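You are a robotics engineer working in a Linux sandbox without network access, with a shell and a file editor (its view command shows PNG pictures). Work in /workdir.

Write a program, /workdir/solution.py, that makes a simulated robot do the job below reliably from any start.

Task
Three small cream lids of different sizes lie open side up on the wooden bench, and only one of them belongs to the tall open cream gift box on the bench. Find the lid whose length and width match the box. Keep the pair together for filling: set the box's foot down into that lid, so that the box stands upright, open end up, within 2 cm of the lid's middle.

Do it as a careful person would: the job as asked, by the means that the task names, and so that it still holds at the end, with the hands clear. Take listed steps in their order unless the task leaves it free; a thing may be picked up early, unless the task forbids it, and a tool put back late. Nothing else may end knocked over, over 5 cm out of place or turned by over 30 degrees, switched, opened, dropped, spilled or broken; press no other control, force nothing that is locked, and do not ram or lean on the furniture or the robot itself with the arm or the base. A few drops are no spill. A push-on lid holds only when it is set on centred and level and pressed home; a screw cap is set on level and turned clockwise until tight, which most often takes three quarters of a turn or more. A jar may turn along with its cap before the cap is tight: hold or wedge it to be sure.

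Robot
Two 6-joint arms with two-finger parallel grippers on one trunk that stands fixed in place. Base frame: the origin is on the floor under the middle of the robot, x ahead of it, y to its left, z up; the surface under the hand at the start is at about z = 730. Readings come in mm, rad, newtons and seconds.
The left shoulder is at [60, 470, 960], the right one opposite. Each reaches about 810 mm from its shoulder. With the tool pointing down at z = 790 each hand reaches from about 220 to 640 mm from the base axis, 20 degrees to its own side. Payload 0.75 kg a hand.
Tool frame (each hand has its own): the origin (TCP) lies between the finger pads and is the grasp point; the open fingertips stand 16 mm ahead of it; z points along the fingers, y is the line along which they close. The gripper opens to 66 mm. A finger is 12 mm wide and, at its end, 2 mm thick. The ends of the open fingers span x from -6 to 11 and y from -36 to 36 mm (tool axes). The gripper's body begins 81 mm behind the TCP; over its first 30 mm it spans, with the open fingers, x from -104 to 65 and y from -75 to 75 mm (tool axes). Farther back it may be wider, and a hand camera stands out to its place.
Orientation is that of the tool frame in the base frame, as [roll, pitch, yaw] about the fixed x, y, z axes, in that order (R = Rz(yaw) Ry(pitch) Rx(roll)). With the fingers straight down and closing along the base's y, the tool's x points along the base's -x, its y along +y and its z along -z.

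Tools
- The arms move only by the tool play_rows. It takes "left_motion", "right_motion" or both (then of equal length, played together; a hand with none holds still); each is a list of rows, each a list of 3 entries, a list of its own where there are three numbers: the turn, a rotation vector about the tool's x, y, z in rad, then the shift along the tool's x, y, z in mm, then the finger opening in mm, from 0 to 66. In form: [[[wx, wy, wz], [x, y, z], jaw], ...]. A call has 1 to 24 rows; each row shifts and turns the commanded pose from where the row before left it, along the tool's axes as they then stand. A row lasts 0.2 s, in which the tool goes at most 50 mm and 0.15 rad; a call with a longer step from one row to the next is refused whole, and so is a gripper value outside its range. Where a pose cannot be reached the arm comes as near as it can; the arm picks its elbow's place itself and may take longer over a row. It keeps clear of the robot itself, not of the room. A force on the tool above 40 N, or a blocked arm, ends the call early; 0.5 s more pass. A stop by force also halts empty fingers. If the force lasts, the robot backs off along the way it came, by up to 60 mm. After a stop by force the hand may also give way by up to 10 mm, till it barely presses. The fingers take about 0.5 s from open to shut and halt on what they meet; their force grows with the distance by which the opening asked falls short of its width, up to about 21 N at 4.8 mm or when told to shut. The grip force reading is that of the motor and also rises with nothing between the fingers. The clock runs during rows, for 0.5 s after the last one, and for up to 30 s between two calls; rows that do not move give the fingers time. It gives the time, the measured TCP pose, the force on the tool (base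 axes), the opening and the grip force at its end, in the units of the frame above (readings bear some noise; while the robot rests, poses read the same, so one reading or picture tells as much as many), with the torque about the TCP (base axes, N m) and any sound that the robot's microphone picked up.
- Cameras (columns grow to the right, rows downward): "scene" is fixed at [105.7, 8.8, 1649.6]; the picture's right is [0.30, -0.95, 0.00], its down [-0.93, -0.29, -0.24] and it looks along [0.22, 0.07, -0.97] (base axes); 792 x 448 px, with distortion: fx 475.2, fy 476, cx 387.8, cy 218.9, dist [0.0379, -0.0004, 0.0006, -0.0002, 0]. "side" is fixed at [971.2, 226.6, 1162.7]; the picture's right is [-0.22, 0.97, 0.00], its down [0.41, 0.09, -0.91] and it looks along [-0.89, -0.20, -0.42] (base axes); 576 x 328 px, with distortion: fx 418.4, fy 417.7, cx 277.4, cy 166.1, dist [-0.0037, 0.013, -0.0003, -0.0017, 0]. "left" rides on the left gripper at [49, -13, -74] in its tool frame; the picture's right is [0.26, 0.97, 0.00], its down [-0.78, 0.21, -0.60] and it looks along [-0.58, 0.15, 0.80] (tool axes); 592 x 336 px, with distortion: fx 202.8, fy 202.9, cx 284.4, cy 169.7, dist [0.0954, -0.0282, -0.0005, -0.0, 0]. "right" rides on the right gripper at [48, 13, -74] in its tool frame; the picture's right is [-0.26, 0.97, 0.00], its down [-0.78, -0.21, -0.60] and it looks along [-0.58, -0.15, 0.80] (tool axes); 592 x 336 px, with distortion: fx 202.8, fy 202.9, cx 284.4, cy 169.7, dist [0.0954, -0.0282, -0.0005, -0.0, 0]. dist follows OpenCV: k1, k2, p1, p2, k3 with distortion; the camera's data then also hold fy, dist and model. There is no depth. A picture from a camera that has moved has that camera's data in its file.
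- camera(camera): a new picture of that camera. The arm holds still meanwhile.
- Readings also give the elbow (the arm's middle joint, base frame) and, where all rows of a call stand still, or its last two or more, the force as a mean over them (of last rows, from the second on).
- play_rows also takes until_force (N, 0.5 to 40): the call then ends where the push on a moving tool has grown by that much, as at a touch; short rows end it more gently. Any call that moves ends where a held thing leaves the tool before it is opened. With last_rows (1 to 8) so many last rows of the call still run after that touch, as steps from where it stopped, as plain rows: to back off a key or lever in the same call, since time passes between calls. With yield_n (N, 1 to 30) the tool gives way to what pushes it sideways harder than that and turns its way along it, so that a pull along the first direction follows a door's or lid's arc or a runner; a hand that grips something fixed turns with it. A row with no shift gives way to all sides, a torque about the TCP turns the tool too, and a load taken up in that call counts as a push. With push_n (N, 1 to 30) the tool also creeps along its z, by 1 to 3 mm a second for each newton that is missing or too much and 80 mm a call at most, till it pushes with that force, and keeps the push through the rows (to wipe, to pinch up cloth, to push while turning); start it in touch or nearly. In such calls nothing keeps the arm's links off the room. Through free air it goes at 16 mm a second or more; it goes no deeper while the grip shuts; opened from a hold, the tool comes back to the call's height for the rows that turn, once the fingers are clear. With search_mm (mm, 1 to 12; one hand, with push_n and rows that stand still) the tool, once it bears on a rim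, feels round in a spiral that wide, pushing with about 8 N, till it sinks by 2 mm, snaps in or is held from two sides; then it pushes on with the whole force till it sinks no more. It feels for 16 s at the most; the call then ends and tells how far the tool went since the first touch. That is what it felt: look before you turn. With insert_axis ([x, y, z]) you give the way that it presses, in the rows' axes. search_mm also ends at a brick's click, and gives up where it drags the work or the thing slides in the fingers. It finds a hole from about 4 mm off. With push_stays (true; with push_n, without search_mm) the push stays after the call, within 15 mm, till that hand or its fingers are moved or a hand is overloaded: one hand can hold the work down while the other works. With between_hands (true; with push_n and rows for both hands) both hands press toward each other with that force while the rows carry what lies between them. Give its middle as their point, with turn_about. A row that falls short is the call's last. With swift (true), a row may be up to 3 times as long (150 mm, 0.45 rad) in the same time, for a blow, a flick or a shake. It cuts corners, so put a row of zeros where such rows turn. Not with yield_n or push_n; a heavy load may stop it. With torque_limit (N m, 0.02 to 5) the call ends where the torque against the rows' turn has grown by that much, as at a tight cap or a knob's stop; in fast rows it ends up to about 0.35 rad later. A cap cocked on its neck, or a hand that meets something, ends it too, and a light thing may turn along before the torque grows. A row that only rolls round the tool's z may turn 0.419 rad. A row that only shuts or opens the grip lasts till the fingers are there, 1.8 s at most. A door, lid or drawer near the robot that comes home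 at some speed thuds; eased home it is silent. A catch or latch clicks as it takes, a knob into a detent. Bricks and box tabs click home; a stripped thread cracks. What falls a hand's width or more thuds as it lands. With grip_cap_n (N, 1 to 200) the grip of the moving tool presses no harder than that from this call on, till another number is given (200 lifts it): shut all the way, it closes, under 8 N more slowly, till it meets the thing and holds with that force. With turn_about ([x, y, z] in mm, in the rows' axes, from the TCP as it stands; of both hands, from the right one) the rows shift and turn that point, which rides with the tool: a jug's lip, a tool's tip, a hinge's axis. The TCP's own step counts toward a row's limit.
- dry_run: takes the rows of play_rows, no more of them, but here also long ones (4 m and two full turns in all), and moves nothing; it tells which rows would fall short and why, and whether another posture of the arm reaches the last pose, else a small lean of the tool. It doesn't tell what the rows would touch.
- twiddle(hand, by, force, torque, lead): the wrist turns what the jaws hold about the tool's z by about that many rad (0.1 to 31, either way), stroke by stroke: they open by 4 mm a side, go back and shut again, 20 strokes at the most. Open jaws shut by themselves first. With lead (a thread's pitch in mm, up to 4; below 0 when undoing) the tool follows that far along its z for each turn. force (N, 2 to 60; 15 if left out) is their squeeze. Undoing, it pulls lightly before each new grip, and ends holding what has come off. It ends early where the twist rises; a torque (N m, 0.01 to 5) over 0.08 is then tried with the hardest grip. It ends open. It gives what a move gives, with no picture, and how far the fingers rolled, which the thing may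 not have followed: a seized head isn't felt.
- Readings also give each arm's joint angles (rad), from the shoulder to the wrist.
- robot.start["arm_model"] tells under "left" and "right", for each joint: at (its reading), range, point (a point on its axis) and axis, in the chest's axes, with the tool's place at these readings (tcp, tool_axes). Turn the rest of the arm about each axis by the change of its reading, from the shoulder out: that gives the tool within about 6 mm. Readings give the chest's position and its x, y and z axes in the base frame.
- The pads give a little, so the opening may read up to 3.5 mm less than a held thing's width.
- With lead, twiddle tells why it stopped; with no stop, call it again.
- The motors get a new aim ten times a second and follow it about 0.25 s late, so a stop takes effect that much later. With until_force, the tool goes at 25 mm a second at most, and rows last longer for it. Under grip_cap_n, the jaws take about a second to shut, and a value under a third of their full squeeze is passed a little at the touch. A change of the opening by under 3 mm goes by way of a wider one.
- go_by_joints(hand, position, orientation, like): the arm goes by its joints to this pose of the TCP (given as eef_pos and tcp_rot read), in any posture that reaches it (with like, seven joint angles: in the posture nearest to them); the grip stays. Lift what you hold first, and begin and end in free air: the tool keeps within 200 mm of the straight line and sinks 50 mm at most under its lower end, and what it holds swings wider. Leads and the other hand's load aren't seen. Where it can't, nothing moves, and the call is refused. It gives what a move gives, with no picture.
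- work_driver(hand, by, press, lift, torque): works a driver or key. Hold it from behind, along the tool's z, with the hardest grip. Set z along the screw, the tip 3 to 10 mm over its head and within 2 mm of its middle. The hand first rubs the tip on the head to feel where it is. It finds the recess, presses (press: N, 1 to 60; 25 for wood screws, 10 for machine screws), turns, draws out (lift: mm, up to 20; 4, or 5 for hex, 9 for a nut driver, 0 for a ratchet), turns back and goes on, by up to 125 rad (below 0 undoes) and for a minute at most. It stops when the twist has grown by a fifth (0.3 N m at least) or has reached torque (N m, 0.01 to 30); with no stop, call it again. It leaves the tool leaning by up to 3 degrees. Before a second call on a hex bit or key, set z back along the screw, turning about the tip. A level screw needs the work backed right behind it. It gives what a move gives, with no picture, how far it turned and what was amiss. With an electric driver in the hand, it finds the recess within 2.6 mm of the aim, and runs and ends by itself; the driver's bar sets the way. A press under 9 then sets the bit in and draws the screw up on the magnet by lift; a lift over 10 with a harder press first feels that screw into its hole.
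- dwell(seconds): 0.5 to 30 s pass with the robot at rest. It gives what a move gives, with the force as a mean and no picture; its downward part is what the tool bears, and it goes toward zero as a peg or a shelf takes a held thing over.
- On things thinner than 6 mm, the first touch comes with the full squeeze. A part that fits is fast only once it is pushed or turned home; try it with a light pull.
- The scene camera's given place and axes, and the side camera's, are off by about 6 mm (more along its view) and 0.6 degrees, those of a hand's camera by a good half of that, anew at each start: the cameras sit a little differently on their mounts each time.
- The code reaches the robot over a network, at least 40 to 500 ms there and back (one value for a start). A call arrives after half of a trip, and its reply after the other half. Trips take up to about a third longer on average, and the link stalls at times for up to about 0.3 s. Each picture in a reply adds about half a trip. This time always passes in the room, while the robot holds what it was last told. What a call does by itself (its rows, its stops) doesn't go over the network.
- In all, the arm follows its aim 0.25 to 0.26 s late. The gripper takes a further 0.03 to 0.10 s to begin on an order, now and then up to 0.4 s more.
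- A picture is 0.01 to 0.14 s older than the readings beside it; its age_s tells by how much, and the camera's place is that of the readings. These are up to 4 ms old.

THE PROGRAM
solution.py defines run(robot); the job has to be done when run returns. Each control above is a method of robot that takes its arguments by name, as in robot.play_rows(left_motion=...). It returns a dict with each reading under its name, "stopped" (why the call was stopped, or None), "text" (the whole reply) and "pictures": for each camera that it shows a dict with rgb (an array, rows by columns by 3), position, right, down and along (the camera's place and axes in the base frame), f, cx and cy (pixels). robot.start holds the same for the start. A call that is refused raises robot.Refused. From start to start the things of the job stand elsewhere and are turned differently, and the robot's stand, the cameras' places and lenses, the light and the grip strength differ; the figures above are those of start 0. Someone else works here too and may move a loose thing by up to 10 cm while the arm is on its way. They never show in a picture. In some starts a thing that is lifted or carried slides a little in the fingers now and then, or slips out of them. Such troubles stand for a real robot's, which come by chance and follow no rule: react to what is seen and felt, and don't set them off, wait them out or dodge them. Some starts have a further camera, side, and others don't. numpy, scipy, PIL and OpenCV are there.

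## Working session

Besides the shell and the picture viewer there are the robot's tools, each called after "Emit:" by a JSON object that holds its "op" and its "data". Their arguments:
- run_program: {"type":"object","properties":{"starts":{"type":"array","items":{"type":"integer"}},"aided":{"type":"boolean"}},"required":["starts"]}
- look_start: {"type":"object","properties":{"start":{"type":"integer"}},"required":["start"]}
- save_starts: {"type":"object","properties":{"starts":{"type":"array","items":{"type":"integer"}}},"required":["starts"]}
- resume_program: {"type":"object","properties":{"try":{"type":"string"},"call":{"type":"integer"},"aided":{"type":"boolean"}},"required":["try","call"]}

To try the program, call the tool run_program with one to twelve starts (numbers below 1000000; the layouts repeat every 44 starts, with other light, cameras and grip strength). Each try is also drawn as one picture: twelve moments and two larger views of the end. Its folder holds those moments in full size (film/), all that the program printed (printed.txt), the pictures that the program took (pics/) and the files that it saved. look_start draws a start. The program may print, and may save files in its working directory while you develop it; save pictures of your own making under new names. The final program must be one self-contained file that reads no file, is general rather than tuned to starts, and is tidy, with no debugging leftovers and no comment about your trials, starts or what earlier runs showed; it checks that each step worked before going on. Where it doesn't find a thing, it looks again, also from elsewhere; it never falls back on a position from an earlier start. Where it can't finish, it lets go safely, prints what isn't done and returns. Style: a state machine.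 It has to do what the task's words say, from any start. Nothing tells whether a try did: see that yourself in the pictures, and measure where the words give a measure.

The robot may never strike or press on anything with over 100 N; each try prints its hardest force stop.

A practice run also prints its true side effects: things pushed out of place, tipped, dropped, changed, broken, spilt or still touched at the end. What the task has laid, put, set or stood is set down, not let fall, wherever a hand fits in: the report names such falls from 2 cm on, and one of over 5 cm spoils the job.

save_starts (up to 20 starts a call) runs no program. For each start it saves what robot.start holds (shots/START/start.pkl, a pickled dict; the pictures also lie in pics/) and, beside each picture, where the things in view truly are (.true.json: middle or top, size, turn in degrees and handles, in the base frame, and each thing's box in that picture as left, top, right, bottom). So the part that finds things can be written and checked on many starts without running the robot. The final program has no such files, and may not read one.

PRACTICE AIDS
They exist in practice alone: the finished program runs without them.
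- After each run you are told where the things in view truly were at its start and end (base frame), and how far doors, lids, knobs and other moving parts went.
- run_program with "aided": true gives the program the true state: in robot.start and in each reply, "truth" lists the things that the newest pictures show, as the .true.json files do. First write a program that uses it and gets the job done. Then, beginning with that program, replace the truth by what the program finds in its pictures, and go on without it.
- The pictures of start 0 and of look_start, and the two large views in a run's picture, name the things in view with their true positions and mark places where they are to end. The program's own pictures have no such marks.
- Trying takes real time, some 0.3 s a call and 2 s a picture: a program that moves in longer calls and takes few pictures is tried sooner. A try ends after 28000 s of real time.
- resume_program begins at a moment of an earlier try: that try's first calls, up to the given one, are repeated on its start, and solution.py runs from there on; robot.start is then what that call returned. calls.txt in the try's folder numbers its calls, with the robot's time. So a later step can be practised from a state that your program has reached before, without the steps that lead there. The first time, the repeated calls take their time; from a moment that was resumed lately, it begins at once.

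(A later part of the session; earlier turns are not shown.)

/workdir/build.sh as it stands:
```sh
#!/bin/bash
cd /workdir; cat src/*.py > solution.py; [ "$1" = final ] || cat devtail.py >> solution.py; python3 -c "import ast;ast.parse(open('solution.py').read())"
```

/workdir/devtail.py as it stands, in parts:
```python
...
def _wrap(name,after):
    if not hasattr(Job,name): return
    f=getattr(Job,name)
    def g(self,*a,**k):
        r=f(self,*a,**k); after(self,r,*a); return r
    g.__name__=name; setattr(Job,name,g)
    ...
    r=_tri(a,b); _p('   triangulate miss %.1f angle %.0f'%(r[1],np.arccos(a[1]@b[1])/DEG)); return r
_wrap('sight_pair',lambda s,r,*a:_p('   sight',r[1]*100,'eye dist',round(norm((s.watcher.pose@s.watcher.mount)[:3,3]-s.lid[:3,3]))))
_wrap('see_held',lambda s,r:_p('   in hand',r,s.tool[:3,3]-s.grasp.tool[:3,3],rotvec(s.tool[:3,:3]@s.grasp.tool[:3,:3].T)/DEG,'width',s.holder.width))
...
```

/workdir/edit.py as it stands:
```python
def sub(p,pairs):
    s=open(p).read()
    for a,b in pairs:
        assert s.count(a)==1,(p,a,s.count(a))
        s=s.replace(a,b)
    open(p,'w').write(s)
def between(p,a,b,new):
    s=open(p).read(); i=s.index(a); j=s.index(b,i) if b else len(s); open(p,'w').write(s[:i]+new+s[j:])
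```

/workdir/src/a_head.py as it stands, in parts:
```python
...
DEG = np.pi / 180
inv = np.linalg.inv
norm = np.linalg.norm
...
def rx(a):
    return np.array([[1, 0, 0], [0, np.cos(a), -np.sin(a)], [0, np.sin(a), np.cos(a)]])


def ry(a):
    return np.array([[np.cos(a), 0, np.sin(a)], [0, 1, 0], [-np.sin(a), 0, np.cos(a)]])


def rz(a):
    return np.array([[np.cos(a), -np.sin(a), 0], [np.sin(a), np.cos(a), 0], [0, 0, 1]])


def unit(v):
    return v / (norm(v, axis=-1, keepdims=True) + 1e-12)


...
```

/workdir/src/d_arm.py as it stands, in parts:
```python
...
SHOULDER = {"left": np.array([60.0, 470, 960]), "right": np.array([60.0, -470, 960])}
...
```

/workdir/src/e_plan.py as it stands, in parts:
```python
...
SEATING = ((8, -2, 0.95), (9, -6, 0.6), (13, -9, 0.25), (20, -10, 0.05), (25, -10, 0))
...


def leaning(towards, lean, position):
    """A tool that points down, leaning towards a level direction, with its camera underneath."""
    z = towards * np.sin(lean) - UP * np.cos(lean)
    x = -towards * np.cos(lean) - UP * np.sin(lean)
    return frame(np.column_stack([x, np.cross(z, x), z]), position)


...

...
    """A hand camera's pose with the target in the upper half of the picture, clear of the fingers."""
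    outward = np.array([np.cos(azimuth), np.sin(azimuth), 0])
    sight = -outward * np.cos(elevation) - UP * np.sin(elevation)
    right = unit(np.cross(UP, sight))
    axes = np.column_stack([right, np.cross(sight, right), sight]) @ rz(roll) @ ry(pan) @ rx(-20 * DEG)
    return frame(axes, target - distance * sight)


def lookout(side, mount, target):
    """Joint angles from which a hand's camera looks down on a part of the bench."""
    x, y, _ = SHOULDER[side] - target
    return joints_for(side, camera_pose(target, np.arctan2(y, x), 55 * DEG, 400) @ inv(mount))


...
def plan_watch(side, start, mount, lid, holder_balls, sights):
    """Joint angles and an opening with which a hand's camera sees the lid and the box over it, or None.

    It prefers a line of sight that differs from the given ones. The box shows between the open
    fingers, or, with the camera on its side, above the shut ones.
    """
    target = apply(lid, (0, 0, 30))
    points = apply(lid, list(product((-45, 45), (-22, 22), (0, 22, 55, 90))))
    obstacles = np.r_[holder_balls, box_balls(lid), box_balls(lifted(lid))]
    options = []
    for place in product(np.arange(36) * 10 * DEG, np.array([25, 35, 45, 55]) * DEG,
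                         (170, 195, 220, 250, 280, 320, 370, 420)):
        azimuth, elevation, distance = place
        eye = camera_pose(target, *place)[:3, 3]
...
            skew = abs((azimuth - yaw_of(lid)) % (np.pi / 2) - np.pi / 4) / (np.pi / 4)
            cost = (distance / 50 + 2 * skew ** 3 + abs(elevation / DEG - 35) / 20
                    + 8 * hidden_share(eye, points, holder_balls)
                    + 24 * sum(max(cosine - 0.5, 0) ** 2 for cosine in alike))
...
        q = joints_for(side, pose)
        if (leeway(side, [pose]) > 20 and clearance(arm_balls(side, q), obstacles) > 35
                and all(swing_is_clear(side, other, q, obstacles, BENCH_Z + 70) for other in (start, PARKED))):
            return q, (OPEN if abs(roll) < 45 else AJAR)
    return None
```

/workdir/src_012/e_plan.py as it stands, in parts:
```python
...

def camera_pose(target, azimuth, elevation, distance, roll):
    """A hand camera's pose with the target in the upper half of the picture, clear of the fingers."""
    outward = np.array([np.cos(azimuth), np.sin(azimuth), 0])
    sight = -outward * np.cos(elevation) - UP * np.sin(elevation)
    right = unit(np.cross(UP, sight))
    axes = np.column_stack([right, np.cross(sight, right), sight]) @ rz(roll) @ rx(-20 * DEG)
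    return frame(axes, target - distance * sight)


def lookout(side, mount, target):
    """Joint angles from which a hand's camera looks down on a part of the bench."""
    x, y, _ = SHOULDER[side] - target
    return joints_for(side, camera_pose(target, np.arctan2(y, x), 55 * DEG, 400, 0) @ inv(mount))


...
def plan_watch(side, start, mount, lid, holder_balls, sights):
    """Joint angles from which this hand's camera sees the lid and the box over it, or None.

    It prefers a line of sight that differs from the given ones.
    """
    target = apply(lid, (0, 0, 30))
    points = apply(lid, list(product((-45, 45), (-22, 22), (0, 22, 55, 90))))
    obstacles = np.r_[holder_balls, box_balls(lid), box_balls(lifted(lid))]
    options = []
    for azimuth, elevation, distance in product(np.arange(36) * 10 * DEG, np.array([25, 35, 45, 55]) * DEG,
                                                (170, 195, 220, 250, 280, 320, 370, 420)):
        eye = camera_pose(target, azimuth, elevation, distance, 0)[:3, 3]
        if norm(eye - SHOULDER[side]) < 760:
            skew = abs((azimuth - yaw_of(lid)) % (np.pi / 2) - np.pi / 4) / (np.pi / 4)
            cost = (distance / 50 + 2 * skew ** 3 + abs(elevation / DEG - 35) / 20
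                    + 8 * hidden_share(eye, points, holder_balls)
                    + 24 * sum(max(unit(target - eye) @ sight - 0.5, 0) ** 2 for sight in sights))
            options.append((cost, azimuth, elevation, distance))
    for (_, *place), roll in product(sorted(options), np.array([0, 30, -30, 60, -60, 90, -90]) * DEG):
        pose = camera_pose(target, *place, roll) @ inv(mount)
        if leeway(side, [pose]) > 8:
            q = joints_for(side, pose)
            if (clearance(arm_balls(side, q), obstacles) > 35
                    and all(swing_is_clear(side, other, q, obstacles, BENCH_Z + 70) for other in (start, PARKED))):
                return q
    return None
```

Emit:
{"op": "run_program", "data": {"starts": [3,4,8,12,13,14], "aided": true}}

```text
start 3: the program crashed; ended at 48 s after 27 calls; force stops 0; side effects: gift box is still touched; picture: runs/014_start3/film.png
truly, at the start (base frame, mm): wide gift box middle [296.0, 43.0, 786.0], turned -45.0 degrees; wide gift box lid middle [441.0, -17.0, 741.0], turned 144.0 degrees; slim gift box lid middle [285.0, 200.0, 741.0], turned -45.0 degrees; front right blank near short wall middle [418.0, 198.0, 731.0], turned to 0.0 degrees (shut 0.0, open 90.0); front left blank near short wall middle [303.0, 312.0, 731.0], turned to 0.0 degrees (shut 0.0, open 90.0); box blank middle [467.0, 240.0, 731.0], turned -49.0 degrees; front right blank left long wall middle [427.0, 286.0, 731.0], turned to 0.0 degrees (shut 0.0, open 90.0); front left blank right long wall middle [391.0, 320.0, 731.0], turned to 0.0 degrees (shut 0.0, open 90.0); front right blank right long wall middle [506.0, 195.0, 731.0], turned to 0.0 degrees (shut 0.0, open 90.0); maroon gift box lid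 middle [398.0, -97.0, 736.0], turned -45.0 degrees; box blank middle [346.0, 361.0, 731.0], turned -42.0 degrees; front right blank far short wall middle [516.0, 283.0, 731.0], turned to 0.0 degrees (shut 0.0, open 90.0); taped tray middle [569.0, 124.0, 739.0], turned -41.0 degrees; front left blank left long wall middle [302.0, 401.0, 731.0], turned to 0.0 degrees (shut 0.0, open 90.0); front left blank far short wall middle [390.0, 409.0, 731.0], turned to 0.0 degrees (shut 0.0, open 90.0); rear right blank near short wall middle [553.0, 331.0, 731.0], turned to 0.0 degrees (shut 0.0, open 90.0)
truly, at the end (base frame, mm): wide gift box middle [436.0, -6.0, 840.0], turned -35.0 degrees; wide gift box lid middle [441.0, -17.0, 741.0], turned 144.0 degrees; maroon gift box lid middle [398.0, -97.0, 736.0], turned -45.0 degrees; taped tray middle [569.0, 124.0, 739.0], turned -41.0 degrees; front right blank near short wall middle [418.0, 198.0, 731.0], turned to 0.0 degrees (shut 0.0, open 90.0); front right blank right long wall middle [506.0, 195.0, 731.0], turned to 0.0 degrees (shut 0.0, open 90.0); maroon box lid middle [672.0, 21.0, 738.0], turned -48.0 degrees; box blank middle [467.0, 240.0, 731.0], turned -49.0 degrees; slim gift box lid middle [285.0, 200.0, 741.0], turned -45.0 degrees; front right blank left long wall middle [427.0, 286.0, 731.0], turned to 0.0 degrees (shut 0.0, open 90.0); front right blank far short wall middle [516.0, 283.0, 731.0], turned to 0.0 degrees (shut 0.0, open 90.0); small packing box middle [824.0, -110.0, 765.0], turned -45.0 degrees; front left blank right long wall middle [391.0, 320.0, 731.0], turned to 0.0 degrees (shut 0.0, open 90.0); taped tray middle [682.0, 223.0, 739.0], turned -51.0 degrees; front left blank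 near short wall middle [303.0, 312.0, 731.0], turned to 0.0 degrees (shut 0.0, open 90.0); rear right blank near short wall middle [553.0, 331.0, 731.0], turned to 0.0 degrees (shut 0.0, open 90.0)
truly, parts that move: front right blank near short wall turns from 0 (shut) to 90 (open) degrees: 0 at the start, 0 to 0 on the way, 0 at the end; front left blank near short wall turns from 0 (shut) to 90 (open) degrees: 0 at the start, 0 to 0 on the way, 0 at the end; front right blank left long wall turns from 0 (shut) to 90 (open) degrees: 0 at the start, 0 to 0 on the way, 0 at the end; front left blank right long wall turns from 0 (shut) to 90 (open) degrees: 0 at the start, 0 to 0 on the way, 0 at the end; front right blank right long wall turns from 0 (shut) to 90 (open) degrees: 0 at the start, 0 to 0 on the way, 0 at the end; front right blank far short wall turns from 0 (shut) to 90 (open) degrees: 0 at the start, 0 to 0 on the way, 0 at the end; front left blank left long wall turns from 0 (shut) to 90 (open) degrees: 0 at the start, 0 to 0 on the way, 0 at the end; front left blank far short wall turns from 0 (shut) to 90 (open) degrees: 0 at the start, 0 to 0 on the way, 0 at the end
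survey plan approach pick carry tilt measure
Traceback (most recent call last):
  File "solution.py", line 1196, in run
    try: _run(_Robot(robot))
         ~~~~^^^^^^^^^^^^^^^
  File "solution.py", line 1115, in run
    state = state()
  File "solution.py", line 1189, in g
    _state[0]=name; _p('STATE',name,'call',_n[0],'' if self.trouble==_st.last else self.trouble); _st.last=self.trouble; _st.seq.append(name); return f(self)
                                                                                                                                                      ~^^^^^^
  File "solution.py", line 1171, in g
    r=f(self,*a,**k); after(self,r,*a); return r
  File "solution.py", line 1019, in measure
    fit, sight = self.sight_pair(spread)
                 ~~~~~~~~~~~~~~~^^^^^^^^
  File "solution.py", line 1171, in g
    r=f(self,*a,**k); after(self,r,*a); return r
                      ~~~~~^^^^^^^^^^^
TypeError: <lambda>() takes 2 positional arguments but 3 were given

start 4: the program crashed; ended at 60 s after 29 calls; force stops 0; side effects: gift box is still touched; picture: runs/014_start4/film.png
truly, at the start (base frame, mm): wide gift box middle [531.0, 16.0, 786.0], turned -45.0 degrees; wide gift box lid middle [402.0, -2.0, 741.0], turned -134.0 degrees; slim gift box lid middle [320.0, 164.0, 741.0], turned -45.0 degrees; front left blank near short wall middle [338.0, 277.0, 731.0], turned to 0.0 degrees (shut 0.0, open 90.0); maroon gift box lid middle [433.0, -133.0, 736.0], turned -45.0 degrees; front right blank near short wall middle [453.0, 162.0, 731.0], turned to 0.0 degrees (shut 0.0, open 90.0); front left blank right long wall middle [427.0, 285.0, 731.0], turned to 0.0 degrees (shut 0.0, open 90.0); box blank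 middle [382.0, 325.0, 731.0], turned -42.0 degrees; front right blank left long wall middle [463.0, 250.0, 731.0], turned to 0.0 degrees (shut 0.0, open 90.0); box blank middle [502.0, 205.0, 731.0], turned -49.0 degrees; front left blank left long wall middle [337.0, 365.0, 731.0], turned to 0.0 degrees (shut 0.0, open 90.0); front right blank right long wall middle [541.0, 160.0, 731.0], turned to 0.0 degrees (shut 0.0, open 90.0); front left blank far short wall middle [425.0, 374.0, 731.0], turned to 0.0 degrees (shut 0.0, open 90.0); front right blank far short wall middle [551.0, 248.0, 731.0], turned to 0.0 degrees (shut 0.0, open 90.0); batch card middle [233.0, 431.0, 731.0], turned -45.0 degrees; taped tray middle [605.0, 88.0, 739.0], turned -41.0 degrees
truly, at the end (base frame, mm): wide gift box middle [392.0, 15.0, 840.0], turned -135.0 degrees; wide gift box lid middle [402.0, -2.0, 741.0], turned -134.0 degrees; maroon gift box lid middle [433.0, -133.0, 736.0], turned -45.0 degrees; slim gift box lid middle [320.0, 164.0, 741.0], turned -45.0 degrees; front right blank near short wall middle [453.0, 162.0, 731.0], turned to 0.0 degrees (shut 0.0, open 90.0); front right blank right long wall middle [541.0, 160.0, 731.0], turned to 0.0 degrees (shut 0.0, open 90.0); box blank middle [502.0, 205.0, 731.0], turned -49.0 degrees; taped tray middle [605.0, 88.0, 739.0], turned -41.0 degrees; front right blank left long wall middle [463.0, 250.0, 731.0], turned to 0.0 degrees (shut 0.0, open 90.0); front left blank near short wall middle [338.0, 277.0, 731.0], turned to 0.0 degrees (shut 0.0, open 90.0); front left blank right long wall middle [427.0, 285.0, 731.0], turned to 0.0 degrees (shut 0.0, open 90.0); front right blank far short wall middle [551.0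, 248.0, 731.0], turned to 0.0 degrees (shut 0.0, open 90.0); box blank middle [382.0, 325.0, 731.0], turned -42.0 degrees; maroon box lid middle [707.0, -14.0, 738.0], turned -48.0 degrees; rear right blank near short wall middle [588.0, 296.0, 731.0], turned to 0.0 degrees (shut 0.0, open 90.0); front left blank left long wall middle [337.0, 365.0, 731.0], turned to 0.0 degrees (shut 0.0, open 90.0)
truly, parts that move: front left blank near short wall turns from 0 (shut) to 90 (open) degrees: 0 at the start, 0 to 0 on the way, 0 at the end; front right blank near short wall turns from 0 (shut) to 90 (open) degrees: 0 at the start, 0 to 0 on the way, 0 at the end; front left blank right long wall turns from 0 (shut) to 90 (open) degrees: 0 at the start, 0 to 0 on the way, 0 at the end; front right blank left long wall turns from 0 (shut) to 90 (open) degrees: 0 at the start, 0 to 0 on the way, 0 at the end; front left blank left long wall turns from 0 (shut) to 90 (open) degrees: 0 at the start, 0 to 0 on the way, 0 at the end; front right blank right long wall turns from 0 (shut) to 90 (open) degrees: 0 at the start, 0 to 0 on the way, 0 at the end; front left blank far short wall turns from 0 (shut) to 90 (open) degrees: 0 at the start, 0 to 0 on the way, 0 at the end; front right blank far short wall turns from 0 (shut) to 90 (open) degrees: 0 at the start, 0 to 0 on the way, 0 at the end
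survey plan approach pick carry tilt measure
Traceback (most recent call last):
  File "solution.py", line 1196, in run
    try: _run(_Robot(robot))
         ~~~~^^^^^^^^^^^^^^^
  File "solution.py", line 1115, in run
    state = state()
  File "solution.py", line 1189, in g
    _state[0]=name; _p('STATE',name,'call',_n[0],'' if self.trouble==_st.last else self.trouble); _st.last=self.trouble; _st.seq.append(name); return f(self)
                                                                                                                                                      ~^^^^^^
  File "solution.py", line 1171, in g
    r=f(self,*a,**k); after(self,r,*a); return r
  File "solution.py", line 1019, in measure
    fit, sight = self.sight_pair(spread)
                 ~~~~~~~~~~~~~~~^^^^^^^^
  File "solution.py", line 1171, in g
    r=f(self,*a,**k); after(self,r,*a); return r
                      ~~~~~^^^^^^^^^^^
TypeError: <lambda>() takes 2 positional arguments but 3 were given

start 8: the program crashed; ended at 61 s after 35 calls; force stops 0; side effects: gift box is still touched; picture: runs/014_start8/film.png
truly, at the start (base frame, mm): wide gift box middle [409.0, 52.0, 786.0], turned -45.0 degrees; wide gift box lid middle [604.0, -98.0, 741.0], turned 115.0 degrees; slim gift box lid middle [320.0, 164.0, 741.0], turned -45.0 degrees; front right blank near short wall middle [453.0, 162.0, 731.0], turned to 0.0 degrees (shut 0.0, open 90.0); front right blank left long wall middle [463.0, 250.0, 731.0], turned to 0.0 degrees (shut 0.0, open 90.0); front left blank near short wall middle [338.0, 277.0, 731.0], turned to 0.0 degrees (shut 0.0, open 90.0); front left blank right long wall middle [427.0, 285.0, 731.0], turned to 0.0 degrees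 (shut 0.0, open 90.0); box blank middle [502.0, 205.0, 731.0], turned -49.0 degrees; box blank middle [382.0, 325.0, 731.0], turned -42.0 degrees; front right blank right long wall middle [541.0, 160.0, 731.0], turned to 0.0 degrees (shut 0.0, open 90.0); front right blank far short wall middle [551.0, 248.0, 731.0], turned to 0.0 degrees (shut 0.0, open 90.0); maroon gift box lid middle [433.0, -133.0, 736.0], turned -45.0 degrees; front left blank left long wall middle [337.0, 365.0, 731.0], turned to 0.0 degrees (shut 0.0, open 90.0); front left blank far short wall middle [425.0, 374.0, 731.0], turned to 0.0 degrees (shut 0.0, open 90.0); taped tray middle [605.0, 88.0, 739.0], turned -41.0 degrees; rear right blank near short wall middle [588.0, 296.0, 731.0], turned to 0.0 degrees (shut 0.0, open 90.0)
truly, at the end (base frame, mm): wide gift box middle [583.0, -106.0, 847.0], turned -66.0 degrees; wide gift box lid middle [604.0, -98.0, 741.0], turned 115.0 degrees; taped tray middle [605.0, 88.0, 739.0], turned -41.0 degrees; maroon box lid middle [707.0, -14.0, 738.0], turned -48.0 degrees; front right blank right long wall middle [541.0, 160.0, 731.0], turned to 0.0 degrees (shut 0.0, open 90.0); taped tray middle [718.0, 187.0, 739.0], turned -51.0 degrees; box blank middle [502.0, 205.0, 731.0], turned -49.0 degrees; front right blank near short wall middle [453.0, 162.0, 731.0], turned to 0.0 degrees (shut 0.0, open 90.0); maroon gift box lid middle [433.0, -133.0, 736.0], turned -45.0 degrees; front right blank far short wall middle [551.0, 248.0, 731.0], turned to 0.0 degrees (shut 0.0, open 90.0); front right blank left long wall middle [463.0, 250.0, 731.0], turned to 0.0 degrees (shut 0.0, open 90.0); rear right blank right long wall middle [676.0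, 309.0, 731.0], turned to 0.0 degrees (shut 0.0, open 90.0); small packing box middle [859.0, -145.0, 765.0], turned -45.0 degrees; front left blank right long wall middle [427.0, 285.0, 731.0], turned to 0.0 degrees (shut 0.0, open 90.0); box blank middle [629.0, 346.0, 731.0], turned -39.0 degrees; slim gift box lid middle [320.0, 164.0, 741.0], turned -45.0 degrees
truly, parts that move: front right blank near short wall turns from 0 (shut) to 90 (open) degrees: 0 at the start, 0 to 0 on the way, 0 at the end; front right blank left long wall turns from 0 (shut) to 90 (open) degrees: 0 at the start, 0 to 0 on the way, 0 at the end; front left blank near short wall turns from 0 (shut) to 90 (open) degrees: 0 at the start, 0 to 0 on the way, 0 at the end; front left blank right long wall turns from 0 (shut) to 90 (open) degrees: 0 at the start, 0 to 0 on the way, 0 at the end; front right blank right long wall turns from 0 (shut) to 90 (open) degrees: 0 at the start, 0 to 0 on the way, 0 at the end; front right blank far short wall turns from 0 (shut) to 90 (open) degrees: 0 at the start, 0 to 0 on the way, 0 at the end; front left blank left long wall turns from 0 (shut) to 90 (open) degrees: 0 at the start, 0 to 0 on the way, 0 at the end; front left blank far short wall turns from 0 (shut) to 90 (open) degrees: 0 at the start, 0 to 0 on the way, 0 at the end
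survey plan approach pick carry tilt measure
Traceback (most recent call last):
  File "solution.py", line 1196, in run
    try: _run(_Robot(robot))
         ~~~~^^^^^^^^^^^^^^^
  File "solution.py", line 1115, in run
    state = state()
  File "solution.py", line 1189, in g
    _state[0]=name; _p('STATE',name,'call',_n[0],'' if self.trouble==_st.last else self.trouble); _st.last=self.trouble; _st.seq.append(name); return f(self)
                                                                                                                                                      ~^^^^^^
  File "solution.py", line 1171, in g
    r=f(self,*a,**k); after(self,r,*a); return r
  File "solution.py", line 1019, in measure
    fit, sight = self.sight_pair(spread)
                 ~~~~~~~~~~~~~~~^^^^^^^^
  File "solution.py", line 1171, in g
    r=f(self,*a,**k); after(self,r,*a); return r
                      ~~~~~^^^^^^^^^^^
TypeError: <lambda>() takes 2 positional arguments but 3 were given

start 12: the program crashed; ended at 55 s after 28 calls; force stops 0; side effects: gift box is still touched; picture: runs/014_start12/film.png
truly, at the start (base frame, mm): wide gift box middle [310.0, 33.0, 786.0], turned -45.0 degrees; wide gift box lid middle [445.0, 32.0, 741.0], turned 16.0 degrees; slim gift box lid middle [320.0, 164.0, 741.0], turned -45.0 degrees; front left blank near short wall middle [338.0, 277.0, 731.0], turned to 0.0 degrees (shut 0.0, open 90.0); front right blank near short wall middle [453.0, 162.0, 731.0], turned to 0.0 degrees (shut 0.0, open 90.0); maroon gift box lid middle [433.0, -133.0, 736.0], turned -45.0 degrees; front left blank right long wall middle [427.0, 285.0, 731.0], turned to 0.0 degrees (shut 0.0, open 90.0); front right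 blank left long wall middle [463.0, 250.0, 731.0], turned to 0.0 degrees (shut 0.0, open 90.0); box blank middle [382.0, 325.0, 731.0], turned -42.0 degrees; box blank middle [502.0, 205.0, 731.0], turned -49.0 degrees; front left blank left long wall middle [337.0, 365.0, 731.0], turned to 0.0 degrees (shut 0.0, open 90.0); front right blank right long wall middle [541.0, 160.0, 731.0], turned to 0.0 degrees (shut 0.0, open 90.0); front left blank far short wall middle [425.0, 374.0, 731.0], turned to 0.0 degrees (shut 0.0, open 90.0); front right blank far short wall middle [551.0, 248.0, 731.0], turned to 0.0 degrees (shut 0.0, open 90.0); batch card middle [233.0, 431.0, 731.0], turned -45.0 degrees; taped tray middle [605.0, 88.0, 739.0], turned -41.0 degrees
truly, at the end (base frame, mm): wide gift box middle [437.0, 44.0, 839.0], turned 15.0 degrees; wide gift box lid middle [445.0, 32.0, 741.0], turned 16.0 degrees; maroon gift box lid middle [433.0, -133.0, 736.0], turned -45.0 degrees; front right blank near short wall middle [453.0, 162.0, 731.0], turned to 0.0 degrees (shut 0.0, open 90.0); slim gift box lid middle [320.0, 164.0, 741.0], turned -45.0 degrees; front right blank right long wall middle [541.0, 160.0, 731.0], turned to 0.0 degrees (shut 0.0, open 90.0); box blank middle [502.0, 205.0, 731.0], turned -49.0 degrees; taped tray middle [605.0, 88.0, 739.0], turned -41.0 degrees; front right blank left long wall middle [463.0, 250.0, 731.0], turned to 0.0 degrees (shut 0.0, open 90.0); front right blank far short wall middle [551.0, 248.0, 731.0], turned to 0.0 degrees (shut 0.0, open 90.0); front left blank right long wall middle [427.0, 285.0, 731.0], turned to 0.0 degrees (shut 0.0, open 90.0); front left blank near short wall middle [338.0,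 277.0, 731.0], turned to 0.0 degrees (shut 0.0, open 90.0); box blank middle [382.0, 325.0, 731.0], turned -42.0 degrees; maroon box lid middle [707.0, -14.0, 738.0], turned -48.0 degrees; rear right blank near short wall middle [588.0, 296.0, 731.0], turned to 0.0 degrees (shut 0.0, open 90.0); taped tray middle [718.0, 187.0, 739.0], turned -51.0 degrees
truly, parts that move: front left blank near short wall turns from 0 (shut) to 90 (open) degrees: 0 at the start, 0 to 0 on the way, 0 at the end; front right blank near short wall turns from 0 (shut) to 90 (open) degrees: 0 at the start, 0 to 0 on the way, 0 at the end; front left blank right long wall turns from 0 (shut) to 90 (open) degrees: 0 at the start, 0 to 0 on the way, 0 at the end; front right blank left long wall turns from 0 (shut) to 90 (open) degrees: 0 at the start, 0 to 0 on the way, 0 at the end; front left blank left long wall turns from 0 (shut) to 90 (open) degrees: 0 at the start, 0 to 0 on the way, 0 at the end; front right blank right long wall turns from 0 (shut) to 90 (open) degrees: 0 at the start, 0 to 0 on the way, 0 at the end; front left blank far short wall turns from 0 (shut) to 90 (open) degrees: 0 at the start, 0 to 0 on the way, 0 at the end; front right blank far short wall turns from 0 (shut) to 90 (open) degrees: 0 at the start, 0 to 0 on the way, 0 at the end
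survey plan approach pick carry tilt measure
Traceback (most recent call last):
  File "solution.py", line 1196, in run
    try: _run(_Robot(robot))
         ~~~~^^^^^^^^^^^^^^^
  File "solution.py", line 1115, in run
    state = state()
  File "solution.py", line 1189, in g
    _state[0]=name; _p('STATE',name,'call',_n[0],'' if self.trouble==_st.last else self.trouble); _st.last=self.trouble; _st.seq.append(name); return f(self)
                                                                                                                                                      ~^^^^^^
  File "solution.py", line 1171, in g
    r=f(self,*a,**k); after(self,r,*a); return r
  File "solution.py", line 1019, in measure
    fit, sight = self.sight_pair(spread)
                 ~~~~~~~~~~~~~~~^^^^^^^^
  File "solution.py", line 1171, in g
    r=f(self,*a,**k); after(self,r,*a); return r
                      ~~~~~^^^^^^^^^^^
TypeError: <lambda>() takes 2 positional arguments but 3 were given

start 13: the program crashed; ended at 65 s after 36 calls; force stops 0; side effects: gift box is still touched; picture: runs/014_start13/film.png
truly, at the start (base frame, mm): wide gift box middle [381.0, -22.0, 786.0], turned -45.0 degrees; wide gift box lid middle [574.0, -75.0, 741.0], turned -3.0 degrees; maroon gift box lid middle [469.0, -168.0, 736.0], turned -45.0 degrees; slim gift box lid middle [355.0, 129.0, 741.0], turned -45.0 degrees; front left blank near short wall middle [374.0, 242.0, 731.0], turned to 0.0 degrees (shut 0.0, open 90.0); front right blank near short wall middle [488.0, 127.0, 731.0], turned to 0.0 degrees (shut 0.0, open 90.0); front left blank right long wall middle [462.0, 250.0, 731.0], turned to 0.0 degrees (shut 0.0, open 90.0); front right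 blank left long wall middle [498.0, 215.0, 731.0], turned to 0.0 degrees (shut 0.0, open 90.0); box blank middle [417.0, 290.0, 731.0], turned -42.0 degrees; box blank middle [537.0, 170.0, 731.0], turned -49.0 degrees; front left blank left long wall middle [372.0, 330.0, 731.0], turned to 0.0 degrees (shut 0.0, open 90.0); front right blank right long wall middle [577.0, 125.0, 731.0], turned to 0.0 degrees (shut 0.0, open 90.0); front left blank far short wall middle [461.0, 338.0, 731.0], turned to 0.0 degrees (shut 0.0, open 90.0); front right blank far short wall middle [586.0, 213.0, 731.0], turned to 0.0 degrees (shut 0.0, open 90.0); batch card middle [269.0, 396.0, 731.0], turned -45.0 degrees; taped tray middle [640.0, 53.0, 739.0], turned -41.0 degrees
truly, at the end (base frame, mm): wide gift box middle [565.0, -84.0, 836.0], turned 176.0 degrees; wide gift box lid middle [574.0, -75.0, 741.0], turned -3.0 degrees; front right blank near short wall middle [488.0, 127.0, 731.0], turned to 0.0 degrees (shut 0.0, open 90.0); front right blank right long wall middle [577.0, 125.0, 731.0], turned to 0.0 degrees (shut 0.0, open 90.0); box blank middle [537.0, 170.0, 731.0], turned -49.0 degrees; maroon gift box lid middle [469.0, -168.0, 736.0], turned -45.0 degrees; front right blank left long wall middle [498.0, 215.0, 731.0], turned to 0.0 degrees (shut 0.0, open 90.0); taped tray middle [640.0, 53.0, 739.0], turned -41.0 degrees; slim gift box lid middle [355.0, 129.0, 741.0], turned -45.0 degrees; maroon box lid middle [742.0, -49.0, 738.0], turned -48.0 degrees; front left blank right long wall middle [462.0, 250.0, 731.0], turned to 0.0 degrees (shut 0.0, open 90.0); front left blank near short wall middle [374.0, 242.0, 731.0], turned to 0.0 degrees (shut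 0.0, open 90.0); rear right blank near short wall middle [624.0, 261.0, 731.0], turned to 0.0 degrees (shut 0.0, open 90.0); box blank middle [417.0, 290.0, 731.0], turned -42.0 degrees; front left blank far short wall middle [461.0, 338.0, 731.0], turned to 0.0 degrees (shut 0.0, open 90.0); taped tray middle [753.0, 152.0, 739.0], turned -51.0 degrees
truly, parts that move: front left blank near short wall turns from 0 (shut) to 90 (open) degrees: 0 at the start, 0 to 0 on the way, 0 at the end; front right blank near short wall turns from 0 (shut) to 90 (open) degrees: 0 at the start, 0 to 0 on the way, 0 at the end; front left blank right long wall turns from 0 (shut) to 90 (open) degrees: 0 at the start, 0 to 0 on the way, 0 at the end; front right blank left long wall turns from 0 (shut) to 90 (open) degrees: 0 at the start, 0 to 0 on the way, 0 at the end; front left blank left long wall turns from 0 (shut) to 90 (open) degrees: 0 at the start, 0 to 0 on the way, 0 at the end; front right blank right long wall turns from 0 (shut) to 90 (open) degrees: 0 at the start, 0 to 0 on the way, 0 at the end; front left blank far short wall turns from 0 (shut) to 90 (open) degrees: 0 at the start, 0 to 0 on the way, 0 at the end; front right blank far short wall turns from 0 (shut) to 90 (open) degrees: 0 at the start, 0 to 0 on the way, 0 at the end
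survey plan approach pick carry tilt measure
Traceback (most recent call last):
  File "solution.py", line 1196, in run
    try: _run(_Robot(robot))
         ~~~~^^^^^^^^^^^^^^^
  File "solution.py", line 1115, in run
    state = state()
  File "solution.py", line 1189, in g
    _state[0]=name; _p('STATE',name,'call',_n[0],'' if self.trouble==_st.last else self.trouble); _st.last=self.trouble; _st.seq.append(name); return f(self)
                                                                                                                                                      ~^^^^^^
  File "solution.py", line 1171, in g
    r=f(self,*a,**k); after(self,r,*a); return r
  File "solution.py", line 1019, in measure
    fit, sight = self.sight_pair(spread)
                 ~~~~~~~~~~~~~~~^^^^^^^^
  File "solution.py", line 1171, in g
    r=f(self,*a,**k); after(self,r,*a); return r
                      ~~~~~^^^^^^^^^^^
TypeError: <lambda>() takes 2 positional arguments but 3 were given

start 14: the program crashed; ended at 79 s after 34 calls; force stops 0; side effects: gift box is still touched; picture: runs/014_start14/film.png
truly, at the start (base frame, mm): wide gift box middle [353.0, -1.0, 786.0], turned -45.0 degrees; wide gift box lid middle [609.0, -210.0, 741.0], turned 145.0 degrees; slim gift box lid middle [355.0, 129.0, 741.0], turned -45.0 degrees; front right blank near short wall middle [488.0, 127.0, 731.0], turned to 0.0 degrees (shut 0.0, open 90.0); maroon gift box lid middle [468.0, -168.0, 736.0], turned -45.0 degrees; front left blank near short wall middle [374.0, 242.0, 731.0], turned to 0.0 degrees (shut 0.0, open 90.0); front right blank left long wall middle [498.0, 215.0, 731.0], turned to 0.0 degrees (shut 0.0, open 90.0); box blank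 middle [537.0, 170.0, 731.0], turned -49.0 degrees; front left blank right long wall middle [462.0, 250.0, 731.0], turned to 0.0 degrees (shut 0.0, open 90.0); front right blank right long wall middle [577.0, 124.0, 731.0], turned to 0.0 degrees (shut 0.0, open 90.0); box blank middle [417.0, 290.0, 731.0], turned -42.0 degrees; front left blank left long wall middle [373.0, 330.0, 731.0], turned to 0.0 degrees (shut 0.0, open 90.0); front right blank far short wall middle [587.0, 212.0, 731.0], turned to 0.0 degrees (shut 0.0, open 90.0); taped tray middle [640.0, 53.0, 739.0], turned -41.0 degrees; front left blank far short wall middle [461.0, 338.0, 731.0], turned to 0.0 degrees (shut 0.0, open 90.0); rear right blank near short wall middle [624.0, 261.0, 731.0], turned to 0.0 degrees (shut 0.0, open 90.0)
truly, at the end (base frame, mm): wide gift box middle [586.0, -210.0, 842.0], turned 145.0 degrees; wide gift box lid middle [609.0, -210.0, 741.0], turned 145.0 degrees; maroon gift box lid middle [468.0, -168.0, 736.0], turned -45.0 degrees; taped tray middle [640.0, 53.0, 739.0], turned -41.0 degrees; maroon box lid middle [742.0, -49.0, 738.0], turned -48.0 degrees; front right blank right long wall middle [577.0, 124.0, 731.0], turned to 0.0 degrees (shut 0.0, open 90.0); front right blank near short wall middle [488.0, 127.0, 731.0], turned to 0.0 degrees (shut 0.0, open 90.0); box blank middle [537.0, 170.0, 731.0], turned -49.0 degrees; slim gift box lid middle [355.0, 129.0, 741.0], turned -45.0 degrees; front right blank far short wall middle [587.0, 212.0, 731.0], turned to 0.0 degrees (shut 0.0, open 90.0); front right blank left long wall middle [498.0, 215.0, 731.0], turned to 0.0 degrees (shut 0.0, open 90.0); taped tray middle [753.0, 152.0, 739.0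], turned -51.0 degrees; small packing box middle [894.0, -180.0, 765.0], turned -45.0 degrees; front left blank right long wall middle [462.0, 250.0, 731.0], turned to 0.0 degrees (shut 0.0, open 90.0); rear right blank near short wall middle [624.0, 261.0, 731.0], turned to 0.0 degrees (shut 0.0, open 90.0); front left blank near short wall middle [374.0, 242.0, 731.0], turned to 0.0 degrees (shut 0.0, open 90.0)
truly, parts that move: front right blank near short wall turns from 0 (shut) to 90 (open) degrees: 0 at the start, 0 to 0 on the way, 0 at the end; front left blank near short wall turns from 0 (shut) to 90 (open) degrees: 0 at the start, 0 to 0 on the way, 0 at the end; front right blank left long wall turns from 0 (shut) to 90 (open) degrees: 0 at the start, 0 to 0 on the way, 0 at the end; front left blank right long wall turns from 0 (shut) to 90 (open) degrees: 0 at the start, 0 to 0 on the way, 0 at the end; front right blank right long wall turns from 0 (shut) to 90 (open) degrees: 0 at the start, 0 to 0 on the way, 0 at the end; front left blank left long wall turns from 0 (shut) to 90 (open) degrees: 0 at the start, 0 to 0 on the way, 0 at the end; front right blank far short wall turns from 0 (shut) to 90 (open) degrees: 0 at the start, 0 to 0 on the way, 0 at the end; front left blank far short wall turns from 0 (shut) to 90 (open) degrees: 0 at the start, 0 to 0 on the way, 0 at the end
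survey plan approach pick carry tilt measure
Traceback (most recent call last):
  File "solution.py", line 1196, in run
    try: _run(_Robot(robot))
         ~~~~^^^^^^^^^^^^^^^
  File "solution.py", line 1115, in run
    state = state()
  File "solution.py", line 1189, in g
    _state[0]=name; _p('STATE',name,'call',_n[0],'' if self.trouble==_st.last else self.trouble); _st.last=self.trouble; _st.seq.append(name); return f(self)
                                                                                                                                                      ~^^^^^^
  File "solution.py", line 1171, in g
    r=f(self,*a,**k); after(self,r,*a); return r
  File "solution.py", line 1019, in measure
    fit, sight = self.sight_pair(spread)
                 ~~~~~~~~~~~~~~~^^^^^^^^
  File "solution.py", line 1171, in g
    r=f(self,*a,**k); after(self,r,*a); return r
                      ~~~~~^^^^^^^^^^^
TypeError: <lambda>() takes 2 positional arguments but 3 were given
```

```bash
cd /workdir; python3 - <<'E'
from edit import *
sub('devtail.py',[("_wrap('sight_pair',lambda s,r:","_wrap('sight_pair',lambda s,r,*a:")])
sub('src/e_plan.py',[("def camera_pose(target, azimuth, elevation, distance, roll):","def camera_pose(target, azimuth, elevation, distance, roll=0.0, pan=0.0):"),
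("@ rz(roll) @ rx(-20 * DEG)","@ rz(roll) @ ry(pan) @ rx(-20 * DEG)"),
("55 * DEG, 400, 0)","55 * DEG, 400)"),("camera_pose(target, *place, 0)[:3, 3]","camera_pose(target, *place)[:3, 3]"),
("        if norm(eye - SHOULDER[side]) < 760:\n","        alike = [unit(target - eye) @ sight for sight in sights]\n        if norm(eye - SHOULDER[side]) < 730 and max(alike, default=0) < 0.92:\n"),
("24 * sum(max(unit(target - eye) @ sight - 0.5, 0) ** 2 for sight in sights))","24 * sum(max(cosine - 0.5, 0) ** 2 for cosine in alike))"),
("            options += [(cost + 0.4 * (roll != 0), place, roll) for roll in (0, 15, -15, 80, -80, 110, -110)]\n    for _, place, roll in sorted(options):\n        pose = camera_pose(target, *place, roll * DEG) @ inv(mount)",
 "            options += [(cost + 0.4 * (roll != 0) + 0.3 * (pan != 0), place, roll, pan) for roll, pan in FRAMINGS]\n    for _, place, roll, pan in sorted(options):\n        pose = camera_pose(target, *place, roll * DEG, pan * DEG) @ inv(mount)"),
("\n\n\ndef leaning","\n# Rolls and pans (degrees) of the watching camera in which its own fingers hide little of the box.\nFRAMINGS = [(0, 0), (15, 0), (-15, 0), *product((80, -80, 110, -110), (0, 25, -25))]\n\n\ndef leaning")])
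E
./build.sh; python3 t_plan.py | awk '{printf "%s(%s):%s/%s/%s ",$1,$2,$12,$13,$15}'
```

```text
0(3s):234o/338s/62 1(2s):264o/298s/45 2(3s):242s/298s/55 3(3s):234o/298s/54 4(3s):234o/272s/54 5(1s):268s/388s/58 6(2s):268s/298s/50 7(1s):268s/338s/50 8(2s):268s/338s/66 9(1s):298s/434o/53 10(4s):268s/338s/50 11(1s):264o/298s/37 12(2s):298o/264o/37 13(3s):294o/334o/37 14(1s):298s/384s/62 15(2s):234o/298s/46 16(1s):298s/298s/34 17(1s):268s/338s/58 18(2s):234o/298s/46 19(2s):234o/298s/46 20(2s):234o/338s/46 21(1s):298s/338s/58 22(1s):234o/298s/54 23(2s):264o/298s/37 24(2s):268s/338s/50 25(1s):264o/242s/46 26(2s):268s/338s/58 27(3s):234o/238s/29 28(2s):268s/388s/58 29(1s):298s/298s/42 30(3s):234o/268s/37 31(1s):264o/242s/32 
```

Emit:
{"op": "run_program", "data": {"starts": [8], "aided": true}}

```text
start 8: the program ran to its end; ended at 106 s after 58 calls; force stops 0; side effects: none; picture: runs/015_start8/film.png
truly, at the start (base frame, mm): wide gift box middle [409.0, 52.0, 786.0], turned -45.0 degrees; wide gift box lid middle [604.0, -98.0, 741.0], turned 115.0 degrees; slim gift box lid middle [320.0, 164.0, 741.0], turned -45.0 degrees; front right blank near short wall middle [453.0, 162.0, 731.0], turned to 0.0 degrees (shut 0.0, open 90.0); front right blank left long wall middle [463.0, 250.0, 731.0], turned to 0.0 degrees (shut 0.0, open 90.0); front left blank near short wall middle [338.0, 277.0, 731.0], turned to 0.0 degrees (shut 0.0, open 90.0); front left blank right long wall middle [427.0, 285.0, 731.0], turned to 0.0 degrees (shut 0.0, open 90.0); box blank middle [502.0, 205.0, 731.0], turned -49.0 degrees; box blank middle [382.0, 325.0, 731.0], turned -42.0 degrees; front right blank right long wall middle [541.0, 160.0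, 731.0], turned to 0.0 degrees (shut 0.0, open 90.0); front right blank far short wall middle [551.0, 248.0, 731.0], turned to 0.0 degrees (shut 0.0, open 90.0); maroon gift box lid middle [433.0, -133.0, 736.0], turned -45.0 degrees; front left blank left long wall middle [337.0, 365.0, 731.0], turned to 0.0 degrees (shut 0.0, open 90.0); front left blank far short wall middle [425.0, 374.0, 731.0], turned to 0.0 degrees (shut 0.0, open 90.0); taped tray middle [605.0, 88.0, 739.0], turned -41.0 degrees; rear right blank near short wall middle [588.0, 296.0, 731.0], turned to 0.0 degrees (shut 0.0, open 90.0)
truly, at the end (base frame, mm): wide gift box middle [594.0, -90.0, 788.0], turned -65.0 degrees; wide gift box lid middle [593.0, -90.0, 741.0], turned 115.0 degrees; batch card middle [233.0, 431.0, 731.0], turned -45.0 degrees; bone folder middle [329.0, 520.0, 733.0], turned -37.0 degrees; front left blank left long wall middle [337.0, 365.0, 731.0], turned to 0.0 degrees (shut 0.0, open 90.0); ink pad middle [170.0, 580.0, 738.0], turned -45.0 degrees; front left blank far short wall middle [425.0, 374.0, 731.0], turned to 0.0 degrees (shut 0.0, open 90.0); box blank middle [382.0, 325.0, 731.0], turned -42.0 degrees; banded bundle of 20 blanks middle [445.0, 615.0, 750.0], turned -43.0 degrees; front left blank near short wall middle [338.0, 277.0, 731.0], turned to 0.0 degrees (shut 0.0, open 90.0); top bench blank near short wall middle [493.0, 433.0, 735.0], turned to -0.0 degrees (shut 0.0, open 90.0); middle bench blank near short wall middle [491.0, 435.0, 733.0], turned to 0.0 degrees (shut 0.0, open 90.0); top bench blank left long wall middle [493.0, 522.0, 735.0], turned to -0.0 degrees (shut 0.0, open 90.0); bottom bench blank near short wall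 middle [492.0, 434.0, 731.0], turned to 0.0 degrees (shut 0.0, open 90.0); front left blank right long wall middle [427.0, 285.0, 731.0], turned to 0.0 degrees (shut 0.0, open 90.0); box blank middle [537.0, 481.0, 735.0], turned -43.0 degrees
truly, parts that move: front right blank near short wall turns from 0 (shut) to 90 (open) degrees: 0 at the start, 0 to 0 on the way, 0 at the end; front right blank left long wall turns from 0 (shut) to 90 (open) degrees: 0 at the start, 0 to 0 on the way, 0 at the end; front left blank near short wall turns from 0 (shut) to 90 (open) degrees: 0 at the start, 0 to 0 on the way, 0 at the end; front left blank right long wall turns from 0 (shut) to 90 (open) degrees: 0 at the start, 0 to 0 on the way, 0 at the end; front right blank right long wall turns from 0 (shut) to 90 (open) degrees: 0 at the start, 0 to 0 on the way, 0 at the end; front right blank far short wall turns from 0 (shut) to 90 (open) degrees: 0 at the start, 0 to 0 on the way, 0 at the end; front left blank left long wall turns from 0 (shut) to 90 (open) degrees: 0 at the start, 0 to 0 on the way, 0 at the end; front left blank far short wall turns from 0 (shut) to 90 (open) degrees: 0 at the start, 0 to 0 on the way, 0 at the end
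Done: the box stands in its lid.
survey plan approach pick carry tilt measure enter seat release verify
```

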